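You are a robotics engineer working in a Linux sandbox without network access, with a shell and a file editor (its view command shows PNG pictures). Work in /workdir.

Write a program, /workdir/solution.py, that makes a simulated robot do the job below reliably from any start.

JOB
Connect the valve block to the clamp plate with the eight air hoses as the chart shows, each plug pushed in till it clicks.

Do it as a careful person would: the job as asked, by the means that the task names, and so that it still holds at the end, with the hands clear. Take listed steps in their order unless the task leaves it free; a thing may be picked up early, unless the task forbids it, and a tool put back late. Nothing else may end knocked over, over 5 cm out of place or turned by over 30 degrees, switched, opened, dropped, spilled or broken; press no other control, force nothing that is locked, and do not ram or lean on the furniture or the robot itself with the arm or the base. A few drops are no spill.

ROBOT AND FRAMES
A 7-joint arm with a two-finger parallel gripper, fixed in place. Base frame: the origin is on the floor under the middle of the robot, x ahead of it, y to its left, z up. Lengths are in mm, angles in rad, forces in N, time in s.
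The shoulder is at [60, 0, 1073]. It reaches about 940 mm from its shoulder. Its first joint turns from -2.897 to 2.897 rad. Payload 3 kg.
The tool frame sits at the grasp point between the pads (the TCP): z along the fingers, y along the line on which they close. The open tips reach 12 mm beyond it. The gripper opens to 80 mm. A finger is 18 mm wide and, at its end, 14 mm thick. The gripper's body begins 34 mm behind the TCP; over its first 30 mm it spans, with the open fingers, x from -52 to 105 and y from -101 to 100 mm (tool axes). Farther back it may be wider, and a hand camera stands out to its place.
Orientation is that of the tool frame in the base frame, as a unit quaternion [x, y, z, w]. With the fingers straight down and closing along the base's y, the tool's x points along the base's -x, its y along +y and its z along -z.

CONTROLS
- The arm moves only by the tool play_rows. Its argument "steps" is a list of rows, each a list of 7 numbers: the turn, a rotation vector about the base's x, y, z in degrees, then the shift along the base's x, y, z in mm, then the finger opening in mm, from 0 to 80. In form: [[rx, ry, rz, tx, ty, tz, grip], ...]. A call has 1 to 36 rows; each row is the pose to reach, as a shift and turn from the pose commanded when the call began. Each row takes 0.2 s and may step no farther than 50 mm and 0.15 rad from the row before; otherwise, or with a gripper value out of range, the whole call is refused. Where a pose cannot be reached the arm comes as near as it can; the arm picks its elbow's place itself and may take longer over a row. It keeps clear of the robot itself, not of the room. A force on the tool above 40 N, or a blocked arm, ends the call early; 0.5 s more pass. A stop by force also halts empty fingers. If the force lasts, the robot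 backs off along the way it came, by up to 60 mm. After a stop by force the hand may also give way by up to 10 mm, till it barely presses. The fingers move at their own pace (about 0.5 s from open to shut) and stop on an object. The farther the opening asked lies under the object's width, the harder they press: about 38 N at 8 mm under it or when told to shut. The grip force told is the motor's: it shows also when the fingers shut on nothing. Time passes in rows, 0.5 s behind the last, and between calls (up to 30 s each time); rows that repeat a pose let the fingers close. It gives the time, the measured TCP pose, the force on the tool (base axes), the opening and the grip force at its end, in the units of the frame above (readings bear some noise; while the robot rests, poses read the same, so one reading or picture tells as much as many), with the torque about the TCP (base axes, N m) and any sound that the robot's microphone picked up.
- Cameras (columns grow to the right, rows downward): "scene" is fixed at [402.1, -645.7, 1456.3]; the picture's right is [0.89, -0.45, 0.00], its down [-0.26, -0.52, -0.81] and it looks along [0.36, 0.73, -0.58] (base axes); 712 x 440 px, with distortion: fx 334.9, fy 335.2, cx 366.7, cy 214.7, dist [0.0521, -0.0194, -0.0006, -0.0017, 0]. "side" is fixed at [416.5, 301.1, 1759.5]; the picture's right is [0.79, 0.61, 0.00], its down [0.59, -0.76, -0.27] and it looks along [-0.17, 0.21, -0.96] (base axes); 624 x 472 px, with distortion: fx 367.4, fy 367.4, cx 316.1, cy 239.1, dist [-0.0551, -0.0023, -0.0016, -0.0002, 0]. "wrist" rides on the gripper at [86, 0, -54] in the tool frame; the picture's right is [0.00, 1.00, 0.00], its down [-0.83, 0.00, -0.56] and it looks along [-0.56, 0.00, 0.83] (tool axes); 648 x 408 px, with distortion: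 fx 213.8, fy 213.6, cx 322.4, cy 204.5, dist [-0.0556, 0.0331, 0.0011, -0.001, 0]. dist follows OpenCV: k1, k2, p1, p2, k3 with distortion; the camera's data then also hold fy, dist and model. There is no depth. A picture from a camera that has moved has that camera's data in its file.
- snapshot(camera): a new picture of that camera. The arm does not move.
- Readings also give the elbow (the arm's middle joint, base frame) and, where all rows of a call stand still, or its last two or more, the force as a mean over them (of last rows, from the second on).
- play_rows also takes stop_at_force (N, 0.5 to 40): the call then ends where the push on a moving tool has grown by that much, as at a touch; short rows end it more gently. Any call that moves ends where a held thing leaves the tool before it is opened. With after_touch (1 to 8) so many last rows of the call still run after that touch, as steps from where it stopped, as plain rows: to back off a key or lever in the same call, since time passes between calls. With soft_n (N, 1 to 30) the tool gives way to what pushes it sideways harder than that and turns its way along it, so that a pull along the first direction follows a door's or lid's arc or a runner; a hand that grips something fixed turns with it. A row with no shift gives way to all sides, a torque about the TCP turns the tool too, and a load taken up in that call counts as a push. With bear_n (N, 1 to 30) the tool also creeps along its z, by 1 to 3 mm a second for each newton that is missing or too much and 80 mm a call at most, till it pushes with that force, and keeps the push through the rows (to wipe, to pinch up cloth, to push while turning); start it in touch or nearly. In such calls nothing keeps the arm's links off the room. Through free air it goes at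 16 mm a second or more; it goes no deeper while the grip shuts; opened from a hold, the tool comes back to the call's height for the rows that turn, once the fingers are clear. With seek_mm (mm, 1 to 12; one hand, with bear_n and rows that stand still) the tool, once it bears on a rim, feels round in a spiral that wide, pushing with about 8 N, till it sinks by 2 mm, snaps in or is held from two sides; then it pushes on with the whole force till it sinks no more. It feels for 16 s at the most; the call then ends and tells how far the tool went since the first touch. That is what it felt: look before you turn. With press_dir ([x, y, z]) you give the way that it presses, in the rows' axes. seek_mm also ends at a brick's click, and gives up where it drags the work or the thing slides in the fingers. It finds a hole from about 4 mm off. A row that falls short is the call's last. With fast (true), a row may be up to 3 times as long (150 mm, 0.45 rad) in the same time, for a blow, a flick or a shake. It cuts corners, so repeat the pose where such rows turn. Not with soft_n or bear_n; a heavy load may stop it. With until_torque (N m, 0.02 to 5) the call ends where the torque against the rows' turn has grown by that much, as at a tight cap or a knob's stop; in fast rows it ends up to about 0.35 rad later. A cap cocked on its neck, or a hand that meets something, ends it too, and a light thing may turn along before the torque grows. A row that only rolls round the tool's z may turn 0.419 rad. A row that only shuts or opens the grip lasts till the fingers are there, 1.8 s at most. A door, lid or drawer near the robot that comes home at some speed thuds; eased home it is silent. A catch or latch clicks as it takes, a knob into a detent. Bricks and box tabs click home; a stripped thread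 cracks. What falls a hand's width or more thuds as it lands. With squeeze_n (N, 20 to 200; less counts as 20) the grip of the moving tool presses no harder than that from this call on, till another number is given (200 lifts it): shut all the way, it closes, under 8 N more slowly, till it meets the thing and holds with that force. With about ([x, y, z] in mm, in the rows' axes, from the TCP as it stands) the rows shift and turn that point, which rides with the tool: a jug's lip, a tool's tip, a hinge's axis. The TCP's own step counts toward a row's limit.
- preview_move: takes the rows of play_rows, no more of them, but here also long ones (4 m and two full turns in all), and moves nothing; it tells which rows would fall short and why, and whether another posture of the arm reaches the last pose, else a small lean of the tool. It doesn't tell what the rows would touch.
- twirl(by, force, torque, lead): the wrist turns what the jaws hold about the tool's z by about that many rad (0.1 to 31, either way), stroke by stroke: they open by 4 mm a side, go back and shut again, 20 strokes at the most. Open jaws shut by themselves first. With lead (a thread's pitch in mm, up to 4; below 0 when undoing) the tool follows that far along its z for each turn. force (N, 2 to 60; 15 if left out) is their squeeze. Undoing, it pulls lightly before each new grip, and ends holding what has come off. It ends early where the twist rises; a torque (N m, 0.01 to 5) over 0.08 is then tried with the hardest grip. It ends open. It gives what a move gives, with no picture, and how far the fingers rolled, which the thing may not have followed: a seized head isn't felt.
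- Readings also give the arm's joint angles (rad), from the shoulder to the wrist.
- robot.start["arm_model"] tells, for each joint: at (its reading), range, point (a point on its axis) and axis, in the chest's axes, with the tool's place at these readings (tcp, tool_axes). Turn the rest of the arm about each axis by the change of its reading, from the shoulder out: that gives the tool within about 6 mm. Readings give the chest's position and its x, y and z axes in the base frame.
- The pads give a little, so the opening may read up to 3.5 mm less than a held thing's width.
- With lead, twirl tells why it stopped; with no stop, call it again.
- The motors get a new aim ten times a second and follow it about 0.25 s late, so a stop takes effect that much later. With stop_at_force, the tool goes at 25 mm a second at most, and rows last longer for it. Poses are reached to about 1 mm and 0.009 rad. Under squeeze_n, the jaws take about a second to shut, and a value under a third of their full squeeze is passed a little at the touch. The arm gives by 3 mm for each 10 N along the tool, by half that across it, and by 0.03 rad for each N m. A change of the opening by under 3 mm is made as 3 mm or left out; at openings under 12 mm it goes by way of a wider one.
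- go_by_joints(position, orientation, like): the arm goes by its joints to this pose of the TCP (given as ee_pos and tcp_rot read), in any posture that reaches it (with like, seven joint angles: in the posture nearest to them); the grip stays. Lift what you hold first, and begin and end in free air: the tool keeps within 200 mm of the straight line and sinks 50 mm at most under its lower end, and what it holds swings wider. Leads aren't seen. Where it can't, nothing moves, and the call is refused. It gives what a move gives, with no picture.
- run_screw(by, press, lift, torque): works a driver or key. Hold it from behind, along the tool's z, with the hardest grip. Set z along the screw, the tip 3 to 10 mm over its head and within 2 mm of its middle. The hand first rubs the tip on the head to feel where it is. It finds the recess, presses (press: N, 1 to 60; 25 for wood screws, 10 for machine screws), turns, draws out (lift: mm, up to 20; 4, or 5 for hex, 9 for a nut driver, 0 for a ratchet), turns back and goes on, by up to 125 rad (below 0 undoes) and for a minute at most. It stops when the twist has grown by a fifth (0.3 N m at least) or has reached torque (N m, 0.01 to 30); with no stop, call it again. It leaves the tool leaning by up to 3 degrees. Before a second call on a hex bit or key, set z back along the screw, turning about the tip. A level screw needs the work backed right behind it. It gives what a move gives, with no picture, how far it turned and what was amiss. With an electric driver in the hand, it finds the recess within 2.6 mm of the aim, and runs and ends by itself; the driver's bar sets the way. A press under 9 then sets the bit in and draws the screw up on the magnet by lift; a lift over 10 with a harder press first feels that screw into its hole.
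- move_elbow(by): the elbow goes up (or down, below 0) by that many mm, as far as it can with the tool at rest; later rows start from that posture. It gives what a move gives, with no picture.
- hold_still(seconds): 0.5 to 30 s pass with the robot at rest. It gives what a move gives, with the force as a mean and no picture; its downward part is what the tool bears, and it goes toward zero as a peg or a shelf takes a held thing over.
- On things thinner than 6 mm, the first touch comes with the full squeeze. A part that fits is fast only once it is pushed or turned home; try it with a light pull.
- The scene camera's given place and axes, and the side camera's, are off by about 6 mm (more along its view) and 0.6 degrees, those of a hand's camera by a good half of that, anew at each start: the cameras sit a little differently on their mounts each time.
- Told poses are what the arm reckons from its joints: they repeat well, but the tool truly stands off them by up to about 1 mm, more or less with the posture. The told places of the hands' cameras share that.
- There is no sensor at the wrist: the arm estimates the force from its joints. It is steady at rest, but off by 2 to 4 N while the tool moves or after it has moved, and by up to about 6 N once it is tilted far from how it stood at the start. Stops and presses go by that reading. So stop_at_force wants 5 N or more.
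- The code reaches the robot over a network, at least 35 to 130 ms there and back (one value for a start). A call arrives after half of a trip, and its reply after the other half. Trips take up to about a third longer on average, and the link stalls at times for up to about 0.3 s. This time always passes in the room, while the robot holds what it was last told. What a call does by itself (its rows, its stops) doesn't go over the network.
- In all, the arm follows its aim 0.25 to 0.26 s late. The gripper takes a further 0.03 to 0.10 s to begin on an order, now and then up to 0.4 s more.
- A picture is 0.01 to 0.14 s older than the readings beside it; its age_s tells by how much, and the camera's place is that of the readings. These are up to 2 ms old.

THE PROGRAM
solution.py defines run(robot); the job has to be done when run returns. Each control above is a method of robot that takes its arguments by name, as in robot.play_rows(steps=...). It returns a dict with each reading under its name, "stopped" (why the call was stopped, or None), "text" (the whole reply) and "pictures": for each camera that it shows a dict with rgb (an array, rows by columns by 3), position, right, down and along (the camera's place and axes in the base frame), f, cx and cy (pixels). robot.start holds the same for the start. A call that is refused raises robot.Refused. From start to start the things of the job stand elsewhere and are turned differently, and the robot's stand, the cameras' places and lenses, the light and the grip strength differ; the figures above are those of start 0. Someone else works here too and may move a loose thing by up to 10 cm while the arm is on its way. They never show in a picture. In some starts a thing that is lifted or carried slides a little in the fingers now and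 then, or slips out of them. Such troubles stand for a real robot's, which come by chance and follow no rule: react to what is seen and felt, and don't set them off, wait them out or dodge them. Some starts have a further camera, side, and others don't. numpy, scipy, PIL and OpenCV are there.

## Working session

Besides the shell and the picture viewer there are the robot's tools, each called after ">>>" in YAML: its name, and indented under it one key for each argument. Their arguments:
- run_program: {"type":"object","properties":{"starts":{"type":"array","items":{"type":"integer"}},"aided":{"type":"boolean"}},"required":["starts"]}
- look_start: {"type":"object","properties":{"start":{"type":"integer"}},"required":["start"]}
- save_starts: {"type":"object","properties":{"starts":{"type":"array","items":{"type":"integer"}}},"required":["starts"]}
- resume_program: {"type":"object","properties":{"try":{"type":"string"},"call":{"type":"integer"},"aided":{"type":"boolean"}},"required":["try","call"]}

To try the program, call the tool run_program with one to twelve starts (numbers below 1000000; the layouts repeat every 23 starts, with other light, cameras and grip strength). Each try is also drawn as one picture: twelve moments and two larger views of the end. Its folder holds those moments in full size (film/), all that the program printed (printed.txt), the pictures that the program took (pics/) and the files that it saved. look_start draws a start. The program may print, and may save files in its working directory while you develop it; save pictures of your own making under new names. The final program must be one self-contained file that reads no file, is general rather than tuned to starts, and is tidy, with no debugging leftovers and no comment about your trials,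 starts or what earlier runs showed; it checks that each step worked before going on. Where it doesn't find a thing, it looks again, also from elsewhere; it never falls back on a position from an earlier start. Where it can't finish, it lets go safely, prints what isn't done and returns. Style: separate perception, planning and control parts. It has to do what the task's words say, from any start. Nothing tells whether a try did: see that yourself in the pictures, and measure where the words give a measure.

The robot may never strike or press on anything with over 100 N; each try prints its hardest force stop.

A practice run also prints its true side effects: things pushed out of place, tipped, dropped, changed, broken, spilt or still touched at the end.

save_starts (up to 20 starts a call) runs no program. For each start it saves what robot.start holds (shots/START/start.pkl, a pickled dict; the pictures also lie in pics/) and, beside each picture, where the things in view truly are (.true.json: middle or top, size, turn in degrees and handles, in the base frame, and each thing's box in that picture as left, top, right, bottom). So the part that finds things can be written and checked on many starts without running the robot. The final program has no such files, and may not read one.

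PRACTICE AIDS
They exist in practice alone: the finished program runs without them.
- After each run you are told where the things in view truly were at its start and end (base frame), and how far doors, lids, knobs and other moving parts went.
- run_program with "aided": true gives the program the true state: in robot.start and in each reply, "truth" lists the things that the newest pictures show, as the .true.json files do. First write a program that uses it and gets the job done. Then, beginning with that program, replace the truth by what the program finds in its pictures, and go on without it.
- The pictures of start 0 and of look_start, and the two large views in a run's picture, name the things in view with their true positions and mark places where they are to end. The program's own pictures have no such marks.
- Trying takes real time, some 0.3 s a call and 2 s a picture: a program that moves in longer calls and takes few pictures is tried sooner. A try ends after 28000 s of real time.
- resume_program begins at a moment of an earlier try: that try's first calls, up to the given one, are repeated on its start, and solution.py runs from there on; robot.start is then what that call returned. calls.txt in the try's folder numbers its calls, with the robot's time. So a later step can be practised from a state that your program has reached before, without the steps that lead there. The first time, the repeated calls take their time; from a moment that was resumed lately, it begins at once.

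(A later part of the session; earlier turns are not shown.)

```bash
cd /workdir && cat src/40_plugs.py src/45_hoses.py
```

```text
# ======================================================================================
# Perception: plugs
# ======================================================================================

@dataclass
class Plug:
    """The middle of a plug's sleeve, the way its pin points, and how well it was seen (0 to 1)."""
    colour: str
    place: np.ndarray
    yaw: float
    pitch: float = 0.0
    match: float = 0.0

    @property
    def axis(self):
        return heading(self.yaw, self.pitch)

    def at(self, along):
        return self.place + np.multiply.outer(along, self.axis)


# A plug from back to front: start, end, radius, and whether that part is coloured or brass.
PLUG_PARTS = [(-40.0, TAIL_END, HOSE_RADIUS, 1, 0), (TAIL_END, -SLEEVE_HALF, 4.4, 0, 1),
              (-SLEEVE_HALF, SLEEVE_HALF, SLEEVE_RADIUS, 1, 0), (SLEEVE_HALF, COLLAR_END, 7.2, 0, 1),
              (COLLAR_END, PIN_END, 3.0, 0, 0)]
PATCH_ALONG, PATCH_ACROSS = np.meshgrid(np.arange(-32.0, 34.1), np.arange(-12.0, 12.1))


def plug_patch(plug, view):
    """A grid of points in the plane through the plug's axis that faces the camera."""
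    across = unit(np.cross(plug.axis, plug.place - view.position))
    return plug.at(PATCH_ALONG) + PATCH_ACROSS[..., None] * across


def plug_maps(plug, view):
    return view.tint[plug.colour], view.tint[BRASS if plug.colour == YELLOW else YELLOW]


def expected_patches(plug, view):
    """How the patch should look in the plug's two maps, and how much each cell counts."""
    coloured, brass, body = np.zeros((3,) + PATCH_ALONG.shape)
    sight = plug.place - view.position
    lengthwise = sight @ plug.axis
    sideways = max(np.linalg.norm(np.cross(sight, plug.axis)), 0.3 * abs(lengthwise))
    for start, end, radius, is_coloured, is_brass in PLUG_PARTS[::-1 if lengthwise > 0 else 1]:
        bulge = np.sqrt(np.maximum(radius ** 2 - PATCH_ACROSS ** 2, 0)) / sideways
        inside = np.minimum(PATCH_ALONG - start + bulge * abs(lengthwise + start),
                            end - PATCH_ALONG + bulge * abs(lengthwise + end))
        cover = np.clip(inside + 0.5, 0, 1) * np.clip(radius - np.abs(PATCH_ACROSS) + 0.5, 0, 1)
        coloured += cover * (max(is_coloured, is_brass * (plug.colour == YELLOW)) - coloured)
        brass += cover * (0.75 * is_brass - brass)
        body = np.maximum(body, cover)
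    blur = 0.3 + 0.9 * np.linalg.norm(sight) / view.focal[0]
    expected = [cv2.GaussianBlur(patch, (0, 0), blur) for patch in (coloured, brass)]
    if plug.colour == BLUE:        # blue and brass cancel where they blur into each other
        expected = np.maximum([expected[0] - 2.5 * expected[1], expected[1] - 0.4 * expected[0]], 0)
    near = np.clip(3 * cv2.GaussianBlur(body, (0, 0), 1.5 + blur), 0, 1)
    return np.array(expected), np.array([near, 0.8 * cv2.GaussianBlur(body, (0, 0), blur)])


def seen_patches(plug, view):
    points = plug_patch(plug, view)
    return np.array([view.sample(image, points) for image in plug_maps(plug, view)])


def plug_match(plug, view, model=None):
    """Correlation of what is seen with what is expected."""
    expected, weights = model or expected_patches(plug, view)
    a, b = (weights * (patch - np.average(patch, axis=(1, 2), weights=weights ** 2)[:, None, None])
            for patch in (expected, seen_patches(plug, view)))
    ab, aa, bb = np.sum([a * b, a * a, b * b], axis=(2, 3))
    return float(np.mean(ab / np.sqrt(aa * (bb + 2.0))))


def fit_plug(plug, views, leeway=(20.0, 20.0, 0.01, 20.0, 0.01), rounds=2):
    """The pose that best explains the views.

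    leeway tells how far the truth may be from the given plug: along it, across it, upward,
    in yaw and in pitch.
    """
    views = [view for view in views if view.shows(plug.at([TAIL_END, COLLAR_END])).all()]
    if not views:
        return replace(plug, match=0.0)
    leeway = np.array(leeway)
    free = np.flatnonzero(leeway > 0.05)
    level = np.array([heading(plug.yaw), heading(plug.yaw + 90), [0, 0, 1]])

    def moved(x):
        return replace(plug, place=plug.place + x[:3] @ level, yaw=plug.yaw + x[3], pitch=plug.pitch + x[4])

    def misfit(x):
        return np.concatenate([(weights * (seen_patches(moved(x), view) - expected)).ravel()
                               for view, (expected, weights) in zip(views, models)])

    x = np.zeros(5)
    for _ in range(rounds):
        models = [expected_patches(moved(x), view) for view in views]
        for _ in range(5):
            errors = misfit(x)
            slopes = np.array([misfit(x + step) - misfit(x - step) for step in 0.5 * np.eye(5)[free]])
            trusted = slopes / (1 + (errors / 0.4) ** 2)
            stiffness = 1.0 / leeway[free] ** 2
            step = np.linalg.solve(trusted @ slopes.T + np.diag(stiffness + 0.01),
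                                   -trusted @ errors - stiffness * x[free])
            x[free] += np.clip(step, -4, 4)
            if np.abs(step).max() < 0.05:
                break
    found = moved(x)
    return replace(found, match=float(np.mean([plug_match(found, view) for view in views])))


def level_grid(xs, ys, z):
    x, y = np.meshgrid(xs, ys)
    return np.dstack([x, y, np.full_like(x, z)])


def find_plugs(views, grid, wanted=None):
    """The plugs that lie within a grid of 1 mm cells; the first view leads the search."""
    view = views[0]
    found = []
    for colour in [wanted] if wanted else [BLUE, YELLOW]:
        mask = (view.sample(view.tint[colour], grid) > 0.55).astype(np.uint8)
        depth = cv2.GaussianBlur(cv2.distanceTransform(mask, cv2.DIST_L2, 5), (0, 0), 1.5)
        peaks = np.argwhere((depth == ndimage.maximum_filter(depth, 7)) & (depth > 3.9) & (depth < 14))
        seeds = []
        for point in sorted(map(tuple, peaks), key=lambda peak: -depth[peak]):
            if all(np.linalg.norm(grid[point] - seed) > 8 for seed in seeds):
                seeds.append(grid[point])
        for seed in seeds[:40]:
            guesses = []
            for yaw in np.arange(0.0, 360.0, 18.0):
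                plug = Plug(colour, seed, yaw)
                model = expected_patches(plug, view)
                for shift in (-9.0, -4.5, 0.0, 4.5):
                    guess = replace(plug, place=plug.at(shift))
                    guesses.append(replace(guess, match=plug_match(guess, view, model)))
            best = max(guesses, key=lambda guess: guess.match)
            if best.match > 0.35:
                found.append(fit_plug(best, views))
    distinct = []
    for plug in sorted(found, key=lambda plug: -plug.match):
        if all(plug.colour != other.colour or np.linalg.norm(plug.at(4.0) - other.at(4.0)) > 12 for other in distinct):
            distinct.append(plug)
    return distinct


# ======================================================================================
# Perception: which plugs share a hose
# ======================================================================================

TRACE_STEPS = 79
TRACE_STEP = HOSE_LENGTH / TRACE_STEPS
TRACE_SLACK = 5            # steps by which a hose may seem longer or shorter than it is


class Trace:
    """All likely courses of the hose that leaves a plug, found by a beam search in one view."""

    def __init__(self, plug, view, steps=TRACE_STEPS + TRACE_SLACK):
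        own = cv2.GaussianBlur(view.tint[plug.colour], (0, 0), 0.8)
        other = view.tint[YELLOW if plug.colour == BLUE else BLUE]
        lack = np.clip(1 - 1.1 * own, 0, 1) * (1 - 0.7 * ndimage.maximum_filter(other, 5))
        bends = np.radians([-14.0, -6.0, 0.0, 6.0, 14.0])
        tail = plug.at(TAIL_END)
        points, angles, costs = tail[None], np.radians([plug.yaw + 180.0]), np.zeros(1)
        self.layers = [(points, angles, costs, np.zeros(1, int))]
        for step in range(1, steps + 1):
            parents = np.repeat(np.arange(len(costs)), len(bends))
            bend = np.tile(bends, len(costs))
            angles = angles[parents] + bend
            points = points[parents] + TRACE_STEP * np.c_[np.cos(angles), np.sin(angles), 0 * angles]
            points[:, 2] = HOSE_RADIUS + (tail[2] - HOSE_RADIUS) * np.exp(-(step * TRACE_STEP / 80.0) ** 2)
            gaps = np.where(view.shows(points), view.sample(lack, points[None])[0], 0.6)
            costs = costs[parents] + gaps + (bend / np.radians(20.0)) ** 2
            order = np.argsort(costs)
            cells = np.round(np.c_[points[order, :2] / [2.5, 2.5], angles[order] / np.radians(7.0)]) @ [1e6, 1e3, 1]
            keep = order[np.sort(np.unique(cells, return_index=True)[1])[:1500]]
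            points, angles, costs = points[keep], angles[keep], costs[keep]
            self.layers.append((points, angles, costs, parents[keep]))

    def course(self, step, index):
        points = []
        for layer in self.layers[step::-1]:
            points.append(layer[0][index])
            index = layer[3][index]
        return np.array(points[::-1])

    def toward(self, plug):
        """Cost and course of the best way to another plug."""
        options = []
        for step in range(TRACE_STEPS - TRACE_SLACK, TRACE_STEPS + TRACE_SLACK + 1):
            points, angles, costs, _ = self.layers[step]
            miss = np.linalg.norm(points[:, :2] - plug.at(TAIL_END)[:2], axis=1)
            total = (costs + (miss / 5.0) ** 2 + (wrapped(np.degrees(angles) - plug.yaw) / 20.0) ** 2
                     + 0.25 * (step - TRACE_STEPS) ** 2)
            options.append((total.min(), step, total.argmin()))
        cost, step, index = min(options)
        return cost, self.course(step, index)

    def open_ended(self):
        """Cost and course of the first half of the hose, wherever it goes on to."""
        return 2 * self.layers[TRACE_STEPS // 2][2][0], self.course(TRACE_STEPS // 2, 0)


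@dataclass
class Hose:
    """A hose that is not fully connected: its loose plugs that are in view, and the port
    that holds its other plug, if any. The course begins at the first loose plug."""
    colour: str
    plugs: list
    course: np.ndarray
    port: tuple = None
    doubt: float = 0.0

    def course_from(self, plug):
        return self.course if plug is self.plugs[0] else self.course[::-1]


def former_hose(plug, hoses):
    """The hose of an earlier survey that had a plug just where this one lies."""
    for hose in hoses:
        for old in hose.plugs:
            if (old.colour == plug.colour and np.linalg.norm((old.place - plug.place)[:2]) < 7
                    and abs(wrapped(old.yaw - plug.yaw)) < 15):
                return hose
    return None


def pair_plugs(view, plugs, anchors, count, earlier):
    """Sorts plugs of one colour into count hoses.

    anchors maps each port that holds one end of a hose to the plug in it. A hose whose plugs
    are hidden is left out.
    """
    traces = [Trace(plug, view) for plug in plugs]
    owners = [former_hose(plug, earlier) for plug in plugs]
    surprise = [60.0 * max(0.0, 0.76 - plug.match) for plug in plugs]
    options = []
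    for i, plug in enumerate(plugs):
        cost, course = traces[i].open_ended()
        options.append((cost + surprise[i] + 25.0, {i}, Hose(plug.colour, [plug], course)))
        for j in range(i):
            cost, course = traces[i].toward(plugs[j])
            cost = min(cost, traces[j].toward(plug)[0] + 5.0)
            torn = owners[i] is not None and owners[j] is not None and owners[i] is not owners[j]
            options.append((cost + surprise[i] + surprise[j] + 10.0 * torn, {i, j},
                            Hose(plug.colour, [plug, plugs[j]], course)))
    for port, seated in anchors.items():
        trace = Trace(seated, view)
        for i, plug in enumerate(plugs):
            cost, course = trace.toward(plug)
            torn = owners[i] is not None and owners[i].port != port
            options.append((min(cost, 50.0) + surprise[i] + 10.0 * torn, {i, port},
                            Hose(plug.colour, [plug], course[::-1] if cost < 50 else traces[i].open_ended()[1], port)))
    missing = 70.0
    options = sorted((option for option in options if option[0] < missing), key=lambda option: option[0])

    def choices(start, used, loose):
        yield []
        for k in range(start, len(options)):
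            _, ends, hose = options[k]
            if not ends & used and (hose.port or loose):
                for rest in choices(k + 1, used | ends, loose - (hose.port is None)):
                    yield [options[k]] + rest

    def total(choice):
        return sum(cost - missing for cost, _, _ in choice)

    ranked = sorted(choices(0, set(), count - len(anchors)), key=total)
    for _, ends, hose in ranked[0]:
        rival = next(choice for choice in ranked if all(ends != other for _, other, _ in choice))
        hose.doubt = float(np.exp((total(ranked[0]) - total(rival)) / 3.0))
    return [hose for _, _, hose in ranked[0]]


def clutter(views, points):
    """Whether a hose or plug is seen at the points, by the first view that shows each."""
    taken = np.zeros(points.shape[:2], bool)
    for view in views[::-1]:
        tinted = np.maximum(view.sample(view.tint[BLUE], points), view.sample(view.tint[YELLOW], points)) > 0.45
        taken = np.where(view.shows_openly(points), tinted, taken)
    return taken


class Surroundings:
    """How much room there is on either side of a plug and the hose behind it.

    Stations are counted from the middle of the sleeve toward the pin, so the hose has negative ones.
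    """

    def __init__(self, plug, course, views, others):
        self.plug = plug
        line = np.vstack([plug.at([PIN_END + 10.0, TAIL_END]), course[2:]])
        along = PIN_END + 10.0 - np.r_[0, np.cumsum(np.linalg.norm(np.diff(line, axis=0), axis=1))]
        self.stations = np.arange(PIN_END + 10.0, max(along[-1], -200.0), -2.0)
        self.points = np.column_stack([np.interp(-self.stations, -along, column) for column in line.T])
        forward = -ndimage.gaussian_filter1d(self.points, 3.0, axis=0, order=1, mode="nearest")
        self.yaws = np.degrees(np.arctan2(forward[:, 1], forward[:, 0]))
        self.radii = np.where((self.stations > -SLEEVE_HALF - 3) & (self.stations < COLLAR_END + 3),
                              SLEEVE_RADIUS, np.where(self.stations > TAIL_END - 2, 4.5, HOSE_RADIUS))
        left = unit(np.cross([0, 0, 1], forward))
        offsets = np.arange(-45.0, 45.1, 0.5)
        grid = self.points[:, None] + offsets[:, None] * left[:, None]
        taken = clutter(views, grid)
        bulky = np.zeros_like(taken)
        for other in others:
            for station, radius in ((-5.0, 7.5), (3.0, 7.5), (11.0, 7.5), (21.0, 3.0), (27.0, 3.0)):
                bulky |= np.linalg.norm((grid - other.at(station))[..., :2], axis=-1) < radius
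        if plug.place[2] > SLEEVE_RADIUS + 5.0:        # it lies on top: hoses under it aren't in the way
            taken &= (self.stations < TAIL_END)[:, None]
        taken = (taken | bulky) & (np.abs(offsets) > self.radii[:, None] + 2.0)
        self.room = np.column_stack([np.where(taken & (side * offsets > 0), np.abs(offsets), 45.0).min(axis=1)
                                     for side in (1, -1)])

    def at(self, station):
        """Place, direction and radius there, and the gaps for a finger on the left and the right."""
        here = np.abs(self.stations - station).argmin()
        span = np.abs(self.stations - station) <= 10.0
        radius = self.radii[np.abs(self.stations - station) <= 5.0].max()
        return self.points[here], self.yaws[here], radius, self.room[span].min(axis=0) - radius

    def is_pinned(self):
        """Whether something may lie across the front of the plug."""
        return self.room[(self.stations > 8.0) & (self.stations < PIN_END)].min(axis=0).max() < 11.0
```

```bash
cd /workdir && cat src/50_hand.py src/55_plan.py src/60_arm.py
```

```text
# ======================================================================================
# Planning: where the hand can go
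# ======================================================================================

TIP_REACH = 12.0           # the finger tips reach this far beyond the TCP
FINGER_HALF_WIDTH = 9.0
FINGER_THICKNESS = 13.0
CAMERA_IN_TOOL = np.array([86.0, 0.0, -54.0])


@dataclass
class Pose:
    """A pose of the tool. With no pitch and roll the fingers point straight down and close
    across the direction yaw, with the camera behind them. Pitch leans the hand backward,
    roll leans it to the right."""
    place: np.ndarray
    yaw: float
    pitch: float = 0.0
    roll: float = 0.0

    def __post_init__(self):
        self.place = np.array(self.place, float)

    @property
    def rotation(self):
        return turn("z", self.yaw) * turn("x", self.roll) * turn("y", 180.0 - self.pitch)

    def shifted(self, offset):
        return replace(self, place=self.place + offset)

    def at_height(self, z):
        return replace(self, place=np.r_[self.place[:2], z])

    def between(self, other, share):
        return Pose(*(a + (b - a) * share for a, b in zip(vars(self).values(), vars(other).values())))


def camera_pose(place, yaw, pitch):
    """The pose of the tool that puts its camera at a place."""
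    pose = Pose(place, yaw, pitch)
    return pose.shifted(-pose.rotation.apply(CAMERA_IN_TOOL))


# The underside of the gripper's body and of its camera, in the tool frame.
HAND_POINTS = np.array([[x, y, -34.0] for x in (-32, -16, 0, 16, 32) for y in np.linspace(-101, 101, 21)]
                       + [[x, y, -42.0] for x in (-52, 75, 105) for y in (-16, 16)])


def finger_corners(opening):
    half = opening / 2 + FINGER_THICKNESS
    return np.array([[x, y, z] for x in (-FINGER_HALF_WIDTH, FINGER_HALF_WIDTH) for y in (-half, half)
                     for z in (TIP_REACH, -30.0)])


def tip_drop(pose, opening):
    """How far the lowest corner of the fingers lies under the TCP."""
    return -pose.rotation.apply(finger_corners(opening))[:, 2].min()


class Bench:
    """The two blocks and the arm's shoulder. A port is a pair: block number, place in its row."""

    def __init__(self, blocks, shoulder):
        self.blocks, self.shoulder, self.leans = blocks, shoulder, {}

    def seated_plug(self, port, short_by=0.0):
        block = self.blocks[port[0]]
        return Plug(port_colour(port[1]), block.port(port[1]) - block.inward * (COLLAR_END + short_by), block.yaw + 90)

    def stretch(self, pose):
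        """Distance from the shoulder to the wrist; the straight arm spans 719."""
        along = pose.rotation.apply([0, 0, 1])
        flange = pose.place - 207.0 * along - self.shoulder
        return float(np.hypot(flange @ along, np.linalg.norm(np.cross(flange, along)) - 88.0))

    def reaches(self, pose, limit=708.0):
        twist = wrapped(pose.yaw - yaw_of(pose.place - self.shoulder) - 45.0)
        return 212.0 < self.stretch(pose) < limit and abs(twist) < 150.0

    def headroom(self, pose):
        """How far the gripper's body stays over the blocks, and over plugs lying on the table."""
        points = pose.place + pose.rotation.apply(HAND_POINTS)
        floor = np.full(len(points), 2 * SLEEVE_RADIUS)
        for block, fittings in zip(self.blocks, FITTINGS_HEIGHT):
            over = block.covers(points, 4.0)
            floor[over] = np.where(block.local(points[over])[:, 1] > FITTINGS_FRONT, fittings, BLOCK_HEIGHT)
        return float((points[:, 2] - floor).min())

    def allows(self, pose, opening):
        fingers = pose.place + pose.rotation.apply(finger_corners(opening))
        return (self.reaches(pose) and self.headroom(pose) > 2.5
                and not any(block.covers(fingers[fingers[:, 2] < BLOCK_HEIGHT], 1.0).any() for block in self.blocks))

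    def lean_at(self, port):
        """The least pitch and roll with which the arm reaches a port."""
        plug = self.seated_plug(port)

        def cost(lean):
            pose = Pose(plug.at(1.0), plug.yaw, *lean)
            pose = pose.shifted(pose.rotation.apply([0, 0, -8.0]))
            return (lean[0] + 1.2 * abs(lean[1]) + 0.06 * max(self.stretch(pose) - 696.0, 0) ** 2
                    + 10.0 * max(-self.headroom(pose), 0))

        if port not in self.leans:
            self.leans[port] = min(itertools.product(np.arange(0.0, 20.1, 2.0), np.arange(-20.0, 20.1, 2.0)), key=cost)
        return self.leans[port]

    def view_from_above(self, plug):
        """A pose from which the camera looks down on a plug."""
        poses = [camera_pose(np.r_[plug.at(-back)[:2], 170.0], plug.yaw + swing, pitch)
                 for swing in (0, 45, -45, 180) for pitch, back in ((-15, 25.0), (-5, 35.0), (5, 55.0))]
        return next((pose for pose in poses if self.reaches(pose, 700.0)), poses[-3])


# ======================================================================================
# Planning: grasps and the order of the work
# ======================================================================================

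WORK_AREA = (-60.0, 690.0, -285.0, -50.0)      # where a plug may be laid: x from, x to, y from, y to
NARROWEST_GAP = 11.5       # a finger rolls a neighbour aside to get into a gap this narrow


@dataclass
class Grasp:
    """Where the open fingers go down, and the station on the plug or hose that they take."""
    pose: Pose
    opening: float
    station: float
    width: float
    cost: float


def grasp_at(bench, place, yaw, radius, gaps, pitch, station):
    """The best grasp of a round thing at a given pitch, or None."""
    if min(gaps) < NARROWEST_GAP:
        return None
    play = np.clip((np.asarray(gaps) - FINGER_THICKNESS) / 2 - 0.3, -0.3, 4.5)
    opening = max(2 * radius + play.sum(), 12.0)
    for roll in (0.0, 3.0, -3.0, 6.0, -6.0, 9.0, -9.0):
        pose = Pose(place, yaw, pitch, roll)
        upward = -pose.rotation.apply([0, 0, 1])
        depth = max((tip_drop(pose, opening) + 0.8 - place[2]) / upward[2], TIP_REACH - radius + 1.0)
        pose = pose.shifted(upward * depth + heading(yaw + 90) * (play[0] - play[1]) / 2)
        if depth < (9.7 if radius > 5 else 10.5) and bench.allows(pose, opening):
            return Grasp(pose, opening, station, 2 * radius, abs(roll) + max(17.0 - min(gaps), 0.0))
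    return None


def plan_grasp(bench, around, port):
    """A grasp of the sleeve with which the plug can go straight into the port, or None."""
    plug = around.plug
    pitch = bench.lean_at(port)[0] + plug.pitch
    grasps = [grasp_at(bench, plug.at(station), plug.yaw, SLEEVE_RADIUS, around.at(station)[3], pitch + more, station)
              for station in (0.0, -4.0, 4.0, -7.0) for more in (0.0, 6.0)]
    return min(filter(None, grasps), default=None,
               key=lambda grasp: grasp.cost + 0.4 * abs(grasp.station) + 0.5 * (grasp.pose.pitch - pitch))


def plan_pinches(bench, around):
    """Grasps anywhere on the plug or the hose near it, the best first."""
    grasps = []
    for station in np.r_[0.0, 8.0, 16.0, -8.0, np.arange(-26.0, around.stations[-1] + 10.0, -6.0)]:
        place, yaw, radius, gaps = around.at(station)
        for flip, pitch in ((0, 0.0), (0, 8.0), (180, 0.0), (180, -8.0)):
            grasp = grasp_at(bench, place, yaw + flip, radius, gaps[::-1] if flip else gaps, pitch, station)
            if grasp:
                grasps.append(replace(grasp, cost=grasp.cost + 0.1 * abs(station) + 0.02 * flip))
                break
    return sorted(grasps, key=lambda grasp: grasp.cost)


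def plan_rest(bench, view, plug, hose, port):
    """A clear place near the plug from which it can be taken to its port."""
    own = cKDTree(np.vstack([hose.course[:, :2], plug.at(np.arange(TAIL_END, PIN_END, 3.0))[:, :2]]))
    grid = level_grid(np.arange(-120.0, 760.0, 2.0), np.arange(-330.0, 0.0, 2.0), 5.0)
    others = grid[clutter([view], grid)][:, :2]
    others = others[own.query(others)[0] > 8.0]
    others = others[np.linalg.norm(others - plug.at(4.0)[:2], axis=1) > 14.0]
    pitch = bench.lean_at(port)[0]
    rests = []
    for along, across in itertools.product(np.arange(-100.0, 101.0, 20.0), np.arange(-120.0, 121.0, 8.0)):
        place = np.r_[(plug.place + heading(plug.yaw) * along + heading(plug.yaw + 90) * across)[:2], SLEEVE_RADIUS]
        if not (WORK_AREA[0] < place[0] < WORK_AREA[1] and WORK_AREA[2] < place[1] < WORK_AREA[3]):
            continue
        root = bench.seated_plug(hose.port).at(-55.0) if hose.port else hose.course_from(plug)[-1]
        if hose.port and np.linalg.norm(place - root) > max(430.0, np.linalg.norm(plug.place - root) - 5.0):
            continue
        yaw = plug.yaw + 0.6 * wrapped(yaw_of(place - hose.course_from(plug)[30]) - plug.yaw)
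        local = np.abs((others - place[:2]) @ np.array([heading(yaw), heading(yaw + 90)])[:, :2].T - [6.0, 0.0])
        crowd = np.clip(33.0 - local[:, 1], 0, 8) * np.clip(30.0 - local[:, 0], 0, 8) / 64.0
        rests.append((0.5 * min(crowd.sum(), 60.0) + 0.05 * crowd.sum() + 0.1 * np.hypot(along, across),
                      Plug(plug.colour, place, yaw)))
    for _, rest in sorted(rests, key=lambda rest: rest[0]):
        if np.linalg.norm(rest.place - plug.place) > 12.0 and all(
                grasp_at(bench, rest.place + [0, nearer, 0], rest.yaw, SLEEVE_RADIUS, (30, 30), pitch, 0.0)
                for nearer in (0.0, 6.0)):
            return rest
    return None


def plan_rake(bench, around):
    """Start and end of a stroke of the shut fingers that draws a plug away from the blocks."""
    strokes = []
    for station in np.arange(4.0, around.stations[-1] + 10.0, -6.0):
        span = np.abs(around.stations - station) <= 14.0
        place = around.at(station)[0]
        behind = (around.points[span, 1] + around.radii[span]).max()
        for pitch in (12.0, 18.0):
            start = Pose([place[0], behind + 12.0, 0.0], 90.0, pitch)
            start = start.at_height(tip_drop(start, 0.0) + 1.0)
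            while start.place[1] > behind and not bench.allows(start, 0.0):
                start = start.shifted([0, -1.0, 0])
            if bench.allows(start, 0.0):
                squeeze = max(behind + 8.0 - start.place[1], 0.0)
                strokes.append((0.08 * abs(station) + 2.0 * squeeze, start, behind))
                break
    if not strokes:
        return None
    _, start, behind = min(strokes, key=lambda stroke: stroke[0])
    return start, start.shifted([0, behind + 8.0 - start.place[1] - max(around.plug.place[1] + 66.0, 25.0), 0])


def links_of(chart):
    """The pairs of ports to join, in the best order: wide, shallow loops go in first, so that
    the loops don't come to lie on the hoses that are still to be picked up."""
    links = [((0, 2 * valve + k), (1, 2 * clamp + k)) for valve, clamp in enumerate(chart) for k in (0, 1)]
    return sorted(links, key=lambda link: link[0][1] - link[1][1])


def choose_task(bench, links, seated, hoses, trouble):
    """The hose, the plug and the port to work on next; trouble(hose, plug, port) rates a choice."""
    tasks = []
    for hose in hoses:
        if hose.port:
            port = next(link[1 - link.index(hose.port)] for link in links if hose.port in link)
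            tasks.append((trouble(hose, hose.plugs[0], port) - 150.0, hose, hose.plugs[0], port))
            continue
        rank, link = next((rank, link) for rank, link in enumerate(links)
                          if port_colour(link[0][1]) == hose.colour and not seated & set(link))
        waiting = sum(not set(earlier) <= seated for earlier in links[:rank])
        ends = sorted((hose.course[0], hose.course[-1]), key=lambda end: end[0])
        for plug in hose.plugs:
            side = int(plug.at(TAIL_END)[0] > np.mean(ends, axis=0)[0])
            slack = abs(np.linalg.norm(bench.seated_plug(link[side]).at(-50.0) - ends[1 - side]) - 440.0)
            cost = (-hose.course[:, 1].mean() * 0.5 + 6.0 * waiting + 0.03 * slack + 40.0 * hose.doubt
                    + trouble(hose, plug, link[side]))
            tasks.append((cost, hose, plug, link[side]))
    return min(tasks, key=lambda task: task[0])[1:] if tasks else None


# ======================================================================================
# Control: the arm
# ======================================================================================

class Arm:
    """Moves the tool through poses given in a frame, and takes wrist pictures."""

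    def __init__(self, robot):
        self.robot = robot
        self.reply = robot.start
        self.frame = Frame()
        self.mount = np.zeros(6)
        self.opening = 80.0
        self.sounds = []
        self.shoulder_in_base = np.array(robot.start["chest position"]) + [60.0, 0.0, 0.0]

    @property
    def shoulder(self):
        return self.frame.from_base(self.shoulder_in_base)

    @property
    def pose(self):
        """The measured pose."""
        place = self.frame.from_base(self.reply["ee_pos"])
        rotation = self.frame.rotation.inv() * Rotation.from_quat(self.reply["tcp_rot"]) * turn("y", 180.0)
        yaw, roll, pitch = rotation.as_euler("ZXY", degrees=True)
        return self.unwound(Pose(place, yaw, -pitch, roll))

    def unwound(self, pose):
        """The same pose, its yaw counted the way that the last joint can turn."""
        middle = yaw_of(pose.place - self.shoulder) + 45.0
        return replace(pose, yaw=middle + wrapped(pose.yaw - middle))

    def rows_through(self, poses, speed):
        """Poses one row apart, from the present one through the given ones."""
        rows, last = [], self.pose
        for pose in map(self.unwound, poses):
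            swing = np.linalg.norm([pose.yaw - last.yaw, pose.pitch - last.pitch, pose.roll - last.roll])
            count = int(np.ceil(max(np.linalg.norm(pose.place - last.place) / (0.2 * speed), swing / 7.0, 0.1)))
            rows += [last.between(pose, (k + 1) / count) for k in range(count)]
            last = pose
        return rows

    def steps(self, rows):
        now = self.pose
        to_base = self.frame.rotation
        return [[*to_base.apply((row.rotation * now.rotation.inv()).as_rotvec(degrees=True)).tolist(),
                 *to_base.apply(row.place - now.place).tolist(), float(self.opening)] for row in rows]

    def play(self, steps, **options):
        self.reply = self.robot.play_rows(steps=steps, **options)
        self.sounds.append(str(self.reply.get("heard") or ""))
        return not self.reply["stopped"]

    def move(self, *poses, speed=220.0, opening=None, **options):
        """Goes through the poses; tells whether it got there without being stopped."""
        if opening is not None:
            self.opening = opening
        rows = self.rows_through(poses, speed)
        rows += rows[-1:] * (not options)
        for part in np.array_split(np.arange(len(rows)), (len(rows) + 23) // 24):
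            if not self.play(self.steps([rows[k] for k in part]), **options):
                return False
        return True

    def settle(self, pose):
        """Takes out what is left of the way to a pose."""
        if np.linalg.norm(pose.place - self.pose.place) > 0.7:
            self.move(pose, speed=40.0)

    def push(self, direction, force, **options):
        """Bears on something with the tool, and tells whether a click was heard."""
        self.play([[0.0] * 6 + [float(self.opening)]] * 3, bear_n=force,
                  press_dir=self.frame.rotation.apply(direction).tolist(), **options)
        return "snap" in self.sounds[-1] or "click" in self.sounds[-1]

    def grip(self, opening):
        """Opens or shuts the fingers in place; gives the width that they end at."""
        self.opening = opening
        self.play([[0.0] * 6 + [float(opening)]] * 2)
        return self.reply["opening"]

    def look(self, *poses, **options):
        if poses:
            self.move(*poses, **options)
        return View(self.robot.snapshot(camera="wrist")["pictures"]["wrist"], self.frame, self.mount)
```

```bash
cd /workdir && cat src/70_setup.py src/80_job.py; cat exp_log.py e2.py mk.py dev.py
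```

```text
# ======================================================================================
# The job: finding the bench
# ======================================================================================

class GiveUp(Exception):
    """The job can't be carried on."""


def bench_frame(valves):
    return Frame(valves.first - [0.0, 0.0, PORT_HEIGHT], valves.yaw)


def sight_blocks(arm):
    """Looks round till both blocks are in one picture; gives them in the base frame."""
    ahead = yaw_of(arm.pose.place - arm.shoulder)
    for radius, height in ((400.0, 80.0), (480.0, 150.0)):
        for swing in (0.0, 35.0, -35.0, 70.0, -70.0):
            way = [Pose(arm.shoulder + heading(yaw) * radius + [0, 0, height], yaw, -10.0)
                   for yaw in np.linspace(yaw_of(arm.pose.place - arm.shoulder), ahead + swing, 5)[1:]]
            rows = find_port_rows(arm.look(*way))
            if not rows:
                continue
            middle = np.mean([row.port(3.5) for row in rows], axis=0)
            for along in (0.0, 150.0, -150.0):
                place = middle + heading(rows[0].yaw) * along - rows[0].inward * 90.0 + [0, 0, 170.0]
                blocks = find_blocks(arm.look(Pose(place, rows[0].yaw + 90.0)))
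                if blocks:
                    return blocks
            arm.move(way[-1])
    raise GiveUp("the valve block and the clamp plate weren't found")


def measure_blocks(arm, blocks):
    """Measures the blocks and the camera's mount, and sets the arm's frame to the bench."""
    views = []
    for lift in (0.0, 25.0, 50.0):
        arm.frame = bench_frame(blocks[0])
        for place, yaw, pitch in (((280, -140, 240), 90, -15), ((400, -80, 140), 125, 15), ((440, -70, 120), 90, 12),
                                  ((120, -60, 120), 90, 5), ((160, -80, 140), 55, 10), ((280, -72, 160), 90, 0)):
            views.append(arm.look(Pose(place, yaw, pitch).shifted([0, -lift, lift])))
        fitted, mount, sightings = calibrate(views, blocks)
        if sightings >= 12:
            arm.frame, arm.mount = bench_frame(fitted[0]), mount
            return [Block(arm.frame.from_base(block.first), wrapped(block.yaw - arm.frame.yaw)) for block in fitted]
    raise GiveUp("the ports couldn't be measured")


def look_at_chart(arm):
    for place, pitch in (((280, -50, 280), 55), ((280, -20, 260), 60), ((220, -60, 300), 50), ((340, -60, 300), 50)):
        chart = read_chart(arm.look(Pose(place, 90.0, pitch)))
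        if chart:
            return chart
    raise GiveUp("the chart couldn't be read")


# ======================================================================================
# The job: handling plugs
# ======================================================================================

CARRY_HEIGHT = 95.0


@dataclass
class Hold:
    """How a plug sits in the fingers: its place in the tool frame, and the tool's pitch against it."""
    colour: str
    place: np.ndarray
    pitch: float

    def plug(self, pose):
        axis = pose.rotation.apply(turn("y", self.pitch).apply([-1.0, 0.0, 0.0]))
        return Plug(self.colour, pose.place + pose.rotation.apply(self.place), yaw_of(axis),
                    float(np.degrees(np.arcsin(axis[2]))))

    def pose(self, plug, roll=0.0):
        pose = Pose(plug.place, plug.yaw, self.pitch + plug.pitch, roll)
        return pose.shifted(-pose.rotation.apply(self.place))


def hold_of(plug, pose):
    place = pose.rotation.inv().apply(plug.place - pose.place) * [1, 0, 1]
    axis = pose.rotation.inv().apply(plug.axis)
    return Hold(plug.colour, place, float(np.degrees(np.arctan2(axis[2], -axis[0]))))


class Hand:
    """Picks up, moves and plugs in. Each skill begins and ends with the hand in free air."""

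    def __init__(self, arm, bench):
        self.arm, self.bench = arm, bench

    def rise(self, height=CARRY_HEIGHT):
        pose = self.arm.pose
        if pose.place[2] < height - 5.0:
            upright = replace(pose, roll=0.0, pitch=min(pose.pitch, 12.0)).at_height(height)
            away = pose.shifted(pose.rotation.apply([0, 0, -28.0]))
            self.arm.move(away, upright.shifted(np.r_[(away.place - pose.place)[:2] * 2, 0]), speed=130.0)

    def travel(self, pose, opening=None):
        """Goes to a pose by way of a height that clears everything on the bench."""
        self.rise()
        if pose.place[2] < CARRY_HEIGHT:
            return self.arm.move(pose.at_height(CARRY_HEIGHT), pose, opening=opening)
        return self.arm.move(pose, opening=opening)

    def examine(self, plug):
        """Looks at a plug from above and from behind; gives it and the view from above, or None."""
        self.travel(self.bench.view_from_above(plug), opening=50.0)
        above = self.arm.look()
        ticks = np.arange(-28.0, 28.0)
        near = find_plugs([above], level_grid(plug.place[0] + ticks, plug.place[1] + ticks, plug.place[2]), plug.colour)
        near = [seen for seen in near + [fit_plug(plug, [above])] if seen.match > 0.6
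                and np.linalg.norm(seen.place - plug.place) < 12.0 and abs(wrapped(seen.yaw - plug.yaw)) < 30.0]
        if not near:
            return None
        plug = max(near, key=lambda seen: seen.match)
        behind = Pose(plug.place, plug.yaw).at_height(CARRY_HEIGHT - 20.0)
        if not self.bench.allows(behind, 50.0):
            behind = camera_pose(above.position + [0, -50.0, -10.0], self.arm.pose.yaw, self.arm.pose.pitch)
        views = [above, self.arm.look(behind)]
        plug = fit_plug(plug, views, (10.0, 10.0, 8.0, 10.0, 6.0), rounds=3)
        if plug.place[2] < SLEEVE_RADIUS + 1.5 and abs(plug.pitch) < 5.0:
            flat = replace(plug, place=np.r_[plug.place[:2], SLEEVE_RADIUS], pitch=0.0)
            plug = replace(fit_plug(flat, [above]), match=plug.match)
        return (plug, above) if plug.match > 0.55 else None

    def take(self, grasp):
        """Lowers the open fingers and shuts them; tells whether they hold what they should."""
        upward = -grasp.pose.rotation.apply([0, 0, 1])
        start = grasp.pose.shifted(upward * 20.0)
        self.arm.move(grasp.pose.shifted(upward * 55.0), start, speed=130.0, opening=grasp.opening)
        self.arm.settle(start)
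        for _ in range(3):
            if self.arm.move(grasp.pose, speed=20.0, stop_at_force=10.0):
                break
            if self.arm.pose.place[2] < grasp.pose.place[2] + 2.0:
                break
        if self.arm.pose.place[2] < grasp.pose.place[2] + 2.0:
            width = self.arm.grip(0.0)
            if grasp.width - 3.5 < width < grasp.width + 2.0:
                return True
            self.arm.grip(grasp.opening)
        self.rise()
        return False

    def let_go(self, width=2 * SLEEVE_RADIUS):
        self.arm.grip(width + 6.0)
        self.rise()

    def carry(self, plug, *poses):
        """Lifts the held end of a hose, easing it toward the hose, and goes through the poses."""
        pose = self.arm.pose
        lifted = [pose.shifted([0, 0, 15.0]), pose.shifted([0, 0, 45.0] - heading(plug.yaw) * 12.0)]
        return self.arm.move(*lifted, *poses, speed=120.0)

    def lay_down(self, pose, width=2 * SLEEVE_RADIUS):
        self.arm.move(pose.shifted([0, 0, 18.0]), speed=100.0)
        self.arm.move(pose.shifted([0, 0, 1.0]), speed=20.0, stop_at_force=6.0)
        self.let_go(width)

    def shift(self, grasp, plug, rest):
        """Moves a plug to a resting place, holding it or its hose."""
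        if not self.take(grasp):
            return False
        swing = wrapped(rest.yaw - plug.yaw)
        place = rest.place + turn("z", swing).apply(grasp.pose.place - plug.place)
        pose = Pose(place, grasp.pose.yaw + swing, grasp.pose.pitch, grasp.pose.roll)
        pose = pose.at_height(tip_drop(pose, grasp.width + 6.0) + 1.0)
        while self.bench.headroom(pose) < 2.5:
            pose = pose.shifted([0, -3.0, 0.5])
        if self.carry(plug, pose.at_height(60.0)):
            self.lay_down(pose, grasp.width)
            return True
        self.let_go(grasp.width)
        return False

    def rake(self, start, end):
        """Draws whatever lies between the two poses along with the shut fingers."""
        self.arm.move(start.shifted([0, -4.0, 70.0]), start.shifted([0, 0, 20.0]), speed=130.0, opening=0.0)
        self.arm.settle(start.shifted([0, 0, 20.0]))
        if self.arm.move(start, speed=20.0, stop_at_force=8.0):
            self.arm.move(end, speed=25.0, stop_at_force=15.0)
        else:
            self.arm.move(end.at_height(self.arm.pose.place[2]), speed=40.0, bear_n=4.0)
        self.rise()

    def check_hold(self, hold):
        """Looks at the plug in the fingers; gives the hold as it now is, or None if it is lost."""
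        view, pose = self.arm.look(), self.arm.pose
        seen = fit_plug(hold.plug(pose), [view], (1.0, 2.0, 3.0, 2.0, 6.0), rounds=3)
        if seen.match < 0.55 or self.arm.reply["opening"] < 10.0:
            return None
        return hold_of(seen, pose)

    def plug_in(self, grasp, plug, port):
        """Takes a plug to a port and pushes it home; tells whether it clicked."""
        if not self.take(grasp):
            return False
        hold = hold_of(plug, self.arm.pose)
        self.check_hold(hold)
        roll = self.bench.lean_at(port)[1]
        ahead = self.bench.seated_plug(port, short_by=PIN_END - COLLAR_END + 5.0)
        over = hold.pose(ahead).shifted([0, -25.0, 0]).at_height(CARRY_HEIGHT)
        start = self.arm.pose
        halfway = replace(start.between(self.arm.unwound(over), 0.5).at_height(CARRY_HEIGHT))
        if not self.carry(plug, halfway, over) or not self.check_hold(hold):
            self.let_go()
            return False
        front = hold.pose(ahead, roll)
        self.arm.move(front.shifted([0, -6.0, 18.0]), speed=80.0)
        self.arm.move(front.shifted([0, -3.0, 0]), front, speed=25.0, stop_at_force=12.0)
        self.arm.settle(front)
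        self.arm.look()
        clicked = self.arm.push(ahead.axis, 28.0, seek_mm=4.0)
        self.arm.look()
        if not clicked:
            clicked = self.press_home(hold, port)
        self.let_go()
        return clicked

    def press_home(self, hold, port):
        """Pushes on the shoulder of a sleeve whose pin is in its port, where a grip on it slides."""
        roll = self.bench.lean_at(port)[1]
        self.arm.grip(22.0)
        behind = hold.pose(self.bench.seated_plug(port, short_by=30.0), roll)
        self.arm.move(behind, speed=50.0)
        self.arm.settle(behind)
        self.arm.look()
        self.arm.grip(0.0)
        return self.arm.push(self.bench.seated_plug(port).axis, 30.0)


# ======================================================================================
# The job: hose by hose
# ======================================================================================

class Job:
    """Keeps track of the ports and the hoses, and works till all are connected."""

    def __init__(self, arm, bench, chart):
        self.arm, self.bench, self.hand = arm, bench, Hand(arm, bench)
        self.links = links_of(chart)
        self.seated = set()
        self.hoses = []
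        self.setbacks = []

    def open_links(self):
        return [link for link in self.links if not set(link) <= self.seated]

    def survey(self):
        """Looks over the table, finds the loose plugs and sorts them into hoses."""
        self.hand.travel(camera_pose((280.0, -190.0, 310.0), 90.0, -18.0), opening=80.0)
        view = self.arm.look()
        seated = [self.bench.seated_plug(port) for port in self.seated]
        plugs = [plug for plug in find_plugs([view], level_grid(np.arange(-130.0, 740.0), np.arange(-335.0, -2.0), 7.5))
                 if plug.match > 0.5 and all(np.linalg.norm(view.project(plug.place) - view.project(other.place)) > 9
                                             for other in seated)]
        hoses = []
        for colour in (BLUE, YELLOW):
            links = [link for link in self.open_links() if port_colour(link[0][1]) == colour]
            anchors = {port: self.bench.seated_plug(port) for link in links for port in link if port in self.seated}
            candidates = [plug for plug in plugs if plug.colour == colour][:2 * len(links) + 2]
            hoses += pair_plugs(view, candidates, anchors, len(links), self.hoses)
        self.hoses = hoses
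        return view

    def surroundings(self, plug, course, views):
        others = [other for hose in self.hoses for other in hose.plugs
                  if np.linalg.norm((other.place - plug.place)[:2]) > 8.0]
        return Surroundings(plug, course, views, others)

    def trouble(self, view, hose, plug, port):
        """How much more than a plain pick-up this choice is likely to take."""
        around = self.surroundings(plug, hose.course_from(plug), [view])
        cost = 0.0 if plan_grasp(self.bench, around, port) else 12.0
        return cost + sum(30.0 for place in self.setbacks if np.linalg.norm(place - plug.place) < 15.0)

    def step(self):
        """Does the next thing: plugs in one end of a hose, or lays it where it can be taken."""
        view = self.survey()
        task = choose_task(self.bench, self.links, self.seated, self.hoses,
                           lambda *choice: self.trouble(view, *choice))
        if task is None:
            return
        hose, guess, port = task
        seen = self.hand.examine(guess)
        if seen is None:
            self.setbacks.append(guess.place)
            return
        plug, above = seen
        trace = Trace(plug, above, steps=14)
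        near = trace.course(14, 0)
        course = hose.course_from(guess)
        around = self.surroundings(plug, np.vstack([near, course[15:]]), [above, view])
        grasp = plan_grasp(self.bench, around, port)
        if grasp:
            if self.hand.plug_in(grasp, plug, port):
                self.seated.add(port)
                hose.port = hose.port or port
                print(f"{port_name(port)} clicked")
            else:
                self.setbacks.append(plug.place)
            return
        pinches = plan_pinches(self.bench, around)
        rest = plan_rest(self.bench, view, guess, hose, port) if pinches else None
        if rest:
            if not self.hand.shift(pinches[0], plug, rest):
                self.setbacks.append(plug.place)
            return
        stroke = plan_rake(self.bench, around) if plug.place[1] > -60.0 else None
        if stroke:
            self.hand.rake(*stroke)
        self.setbacks.append(plug.place)

    def work(self, rounds=60):
        for _ in range(rounds):
            if not self.open_links():
                return
            self.step()


def port_name(port):
    station = port[1] // 2
    return f"{('valve ' + '1234'[station], 'clamp ' + 'ABCD'[station])[port[0]]} {port_colour(port[1])}"


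def run(robot):
    arm = Arm(robot)
    blocks = measure_blocks(arm, sight_blocks(arm))
    job = Job(arm, Bench(blocks, arm.shoulder), look_at_chart(arm))
    job.work()
    job.survey()
import time,pickle,os
np.set_printoptions(suppress=True,precision=1,linewidth=200)
LOG=open('log.txt','w'); T0=time.time(); NC=[0]; NP=[0]; ARM=[None]
def say(*a): print(*a,file=LOG,flush=True)
def fmt(x):
    if isinstance(x,Plug): return f'<{x.colour[0]} {x.place} y{x.yaw:.0f} p{x.pitch:.1f} m{x.match:.2f}>'
    if isinstance(x,Pose): return f'({x.place} y{x.yaw:.1f} p{x.pitch:.1f} r{x.roll:.1f})'
    if isinstance(x,Grasp): return f'Grasp{fmt(x.pose)} o{x.opening:.1f} s{x.station:.0f} c{x.cost:.1f}'
    if isinstance(x,Hold): return f'Hold {x.place} p{x.pitch:.1f}'
    if isinstance(x,Hose): return f'Hose[{" ".join(map(fmt,x.plugs))} port {x.port} doubt {x.doubt:.2f}]'
    if isinstance(x,(list,tuple)): return '['+', '.join(map(fmt,x))+']'
    if isinstance(x,(View,Surroundings,Bench)): return '_'
    return str(x)
_SKIP=('t','ee_pos','force','torque','opening','grip_force','stopped','text','tcp_rot','joint angles','elbow','chest position','chest axes','truth','pictures',"joints allow a turn about the tool's z of",'mean force')
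_play=Arm.play
def play(self,steps,**o):
    ok=_play(self,steps,**o); r=self.reply; NC[0]+=1; ARM[0]=self
    ex={k:str(v)[:70] for k,v in r.items() if k not in _SKIP and not k.startswith('stopped')}
    say(f"    #{NC[0]} {r['t']:.0f}s n{len(steps)}",fmt(self.pose),'F',self.frame.rotation.inv().apply(r['force']).round(),'o',r['opening'],r['grip_force'],{k:v for k,v in o.items() if k!='press_dir'} or '',('STOP '+r['stopped'][:110]) if r['stopped'] else '',ex or '')
    return ok
Arm.play=play
_look=Arm.look
def look(self,*p,**o):
    v=_look(self,*p,**o); NC[0]+=1; NP[0]+=1; say(f'    #{NC[0]} pic {NP[0]}'); return v
Arm.look=look
def _wrap(cls,name,pre=True):
    f=getattr(cls,name)
    def g(self,*a,**k):
        if pre: say(f'  > {name}',fmt(a))
        r=f(self,*a,**k); say(f'  < {name}',fmt(r),'' if pre else fmt(a)); return r
    setattr(cls,name,g)
for n in ('examine','take','shift','rake','plug_in','press_home'):
    if hasattr(Hand,n): _wrap(Hand,n)
_wrap(Hand,'check_hold',False)
_survey=Job.survey
def survey(self,*a,**k):
    v=_survey(self,*a,**k); say(f'SURVEY call {NC[0]} pic {NP[0]} wall {time.time()-T0:.0f} seated {sorted(self.seated)}')
    pickle.dump((self.arm.frame.origin,self.arm.frame.yaw,self.arm.mount),open('cal.pkl','wb'))
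    pickle.dump(dict(blocks=[(b.first,b.yaw) for b in self.bench.blocks],seated=self.seated,shoulder=self.bench.shoulder),open(f'state_{NC[0]}.pkl','wb'))
    o=np.clip(v.sample(v.rgb,level_grid(np.arange(-160,740,1.),np.arange(60,-360,-1.),4.))*150,0,255).astype(np.uint8)[...,::-1].copy()
    px=lambda p:(int(round(p[0]+160)),int(round(60-p[1])))
    for h,k in zip(self.hoses,[(0,0,255),(0,170,0),(255,0,255),(0,0,0)]*2):
        if h.port or h.doubt>.05 or len(h.plugs)<2: say('  ',fmt(h))
        cv2.polylines(o,[np.array([px(p) for p in h.course])],False,k,1,cv2.LINE_AA)
        for p in h.plugs: cv2.circle(o,px(p.place),4,k,-1)
    cv2.putText(o,f'{NC[0]} n{len(self.seated)}',(5,25),0,.8,(0,0,255),2); cv2.imwrite(f'map_{NC[0]:04d}.jpg',o)
    return v
Job.survey=survey
_choose=choose_task
def choose_task(*a):
    r=_choose(*a); say('TASK',fmt(r[1:]) if r else None); return r
_sur=Job.surroundings
def surroundings(self,plug,course,views):
    r=_sur(self,plug,course,views)
    if len(views)>1: say('  gaps',r.at(0)[3],'pinned',r.is_pinned())
    return r
Job.surroundings=surroundings
_work=Job.work
Job.work=lambda self: _work(self,9)
import glob,sys
src=''.join(open(f).read() for f in sorted(glob.glob('/workdir/src/*.py')))
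for f in sys.argv[1:]: src+='\n\n'+open(f).read()
open('/workdir/solution.py','w').write(src); compile(src,'s','exec'); print(len(src.splitlines()),'lines')
import glob,json,cv2,numpy as np,pickle,time,sys,os
from mont import mont
_src=''.join(open(f).read() for f in sorted(glob.glob('/workdir/src/*.py')))
open('/workdir/built.py','w').write(_src)
from built import *
np.set_printoptions(suppress=True,precision=2,linewidth=170)
def pic(png):
    p=json.load(open(png[:-4]+'.json')); p['rgb']=cv2.imread(png)[...,::-1].copy(); return p
def wrists(d): return sorted(glob.glob(f'{d}/pics/*wrist.png'),key=lambda f:int(os.path.basename(f).split('_')[0]))
def runviews(d):
    o,y,m=pickle.load(open(d+'/cal.pkl','rb')); fr=Frame(o,y)
    F=wrists(d); return F,(lambda k: View(pic(F[k]),fr,m))
def u8(a): return np.clip(a*255,0,255).astype(np.uint8)
def patchpic(p,v):
    e,w=expected_patches(p,v); s=seen_patches(p,v)
    rows=[u8(v.sample(v.rgb,plug_patch(p,v))*.6)[...,::-1]]+[np.dstack([u8(e[i]),u8(s[i]),u8(s[i])]) for i in (0,1)]
    return cv2.resize(np.hstack(rows),None,fx=8,fy=8,interpolation=cv2.INTER_NEAREST)
```

```bash
cd /workdir && python3 mk.py exp_log.py e2.py
```

```text
1420 lines
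```

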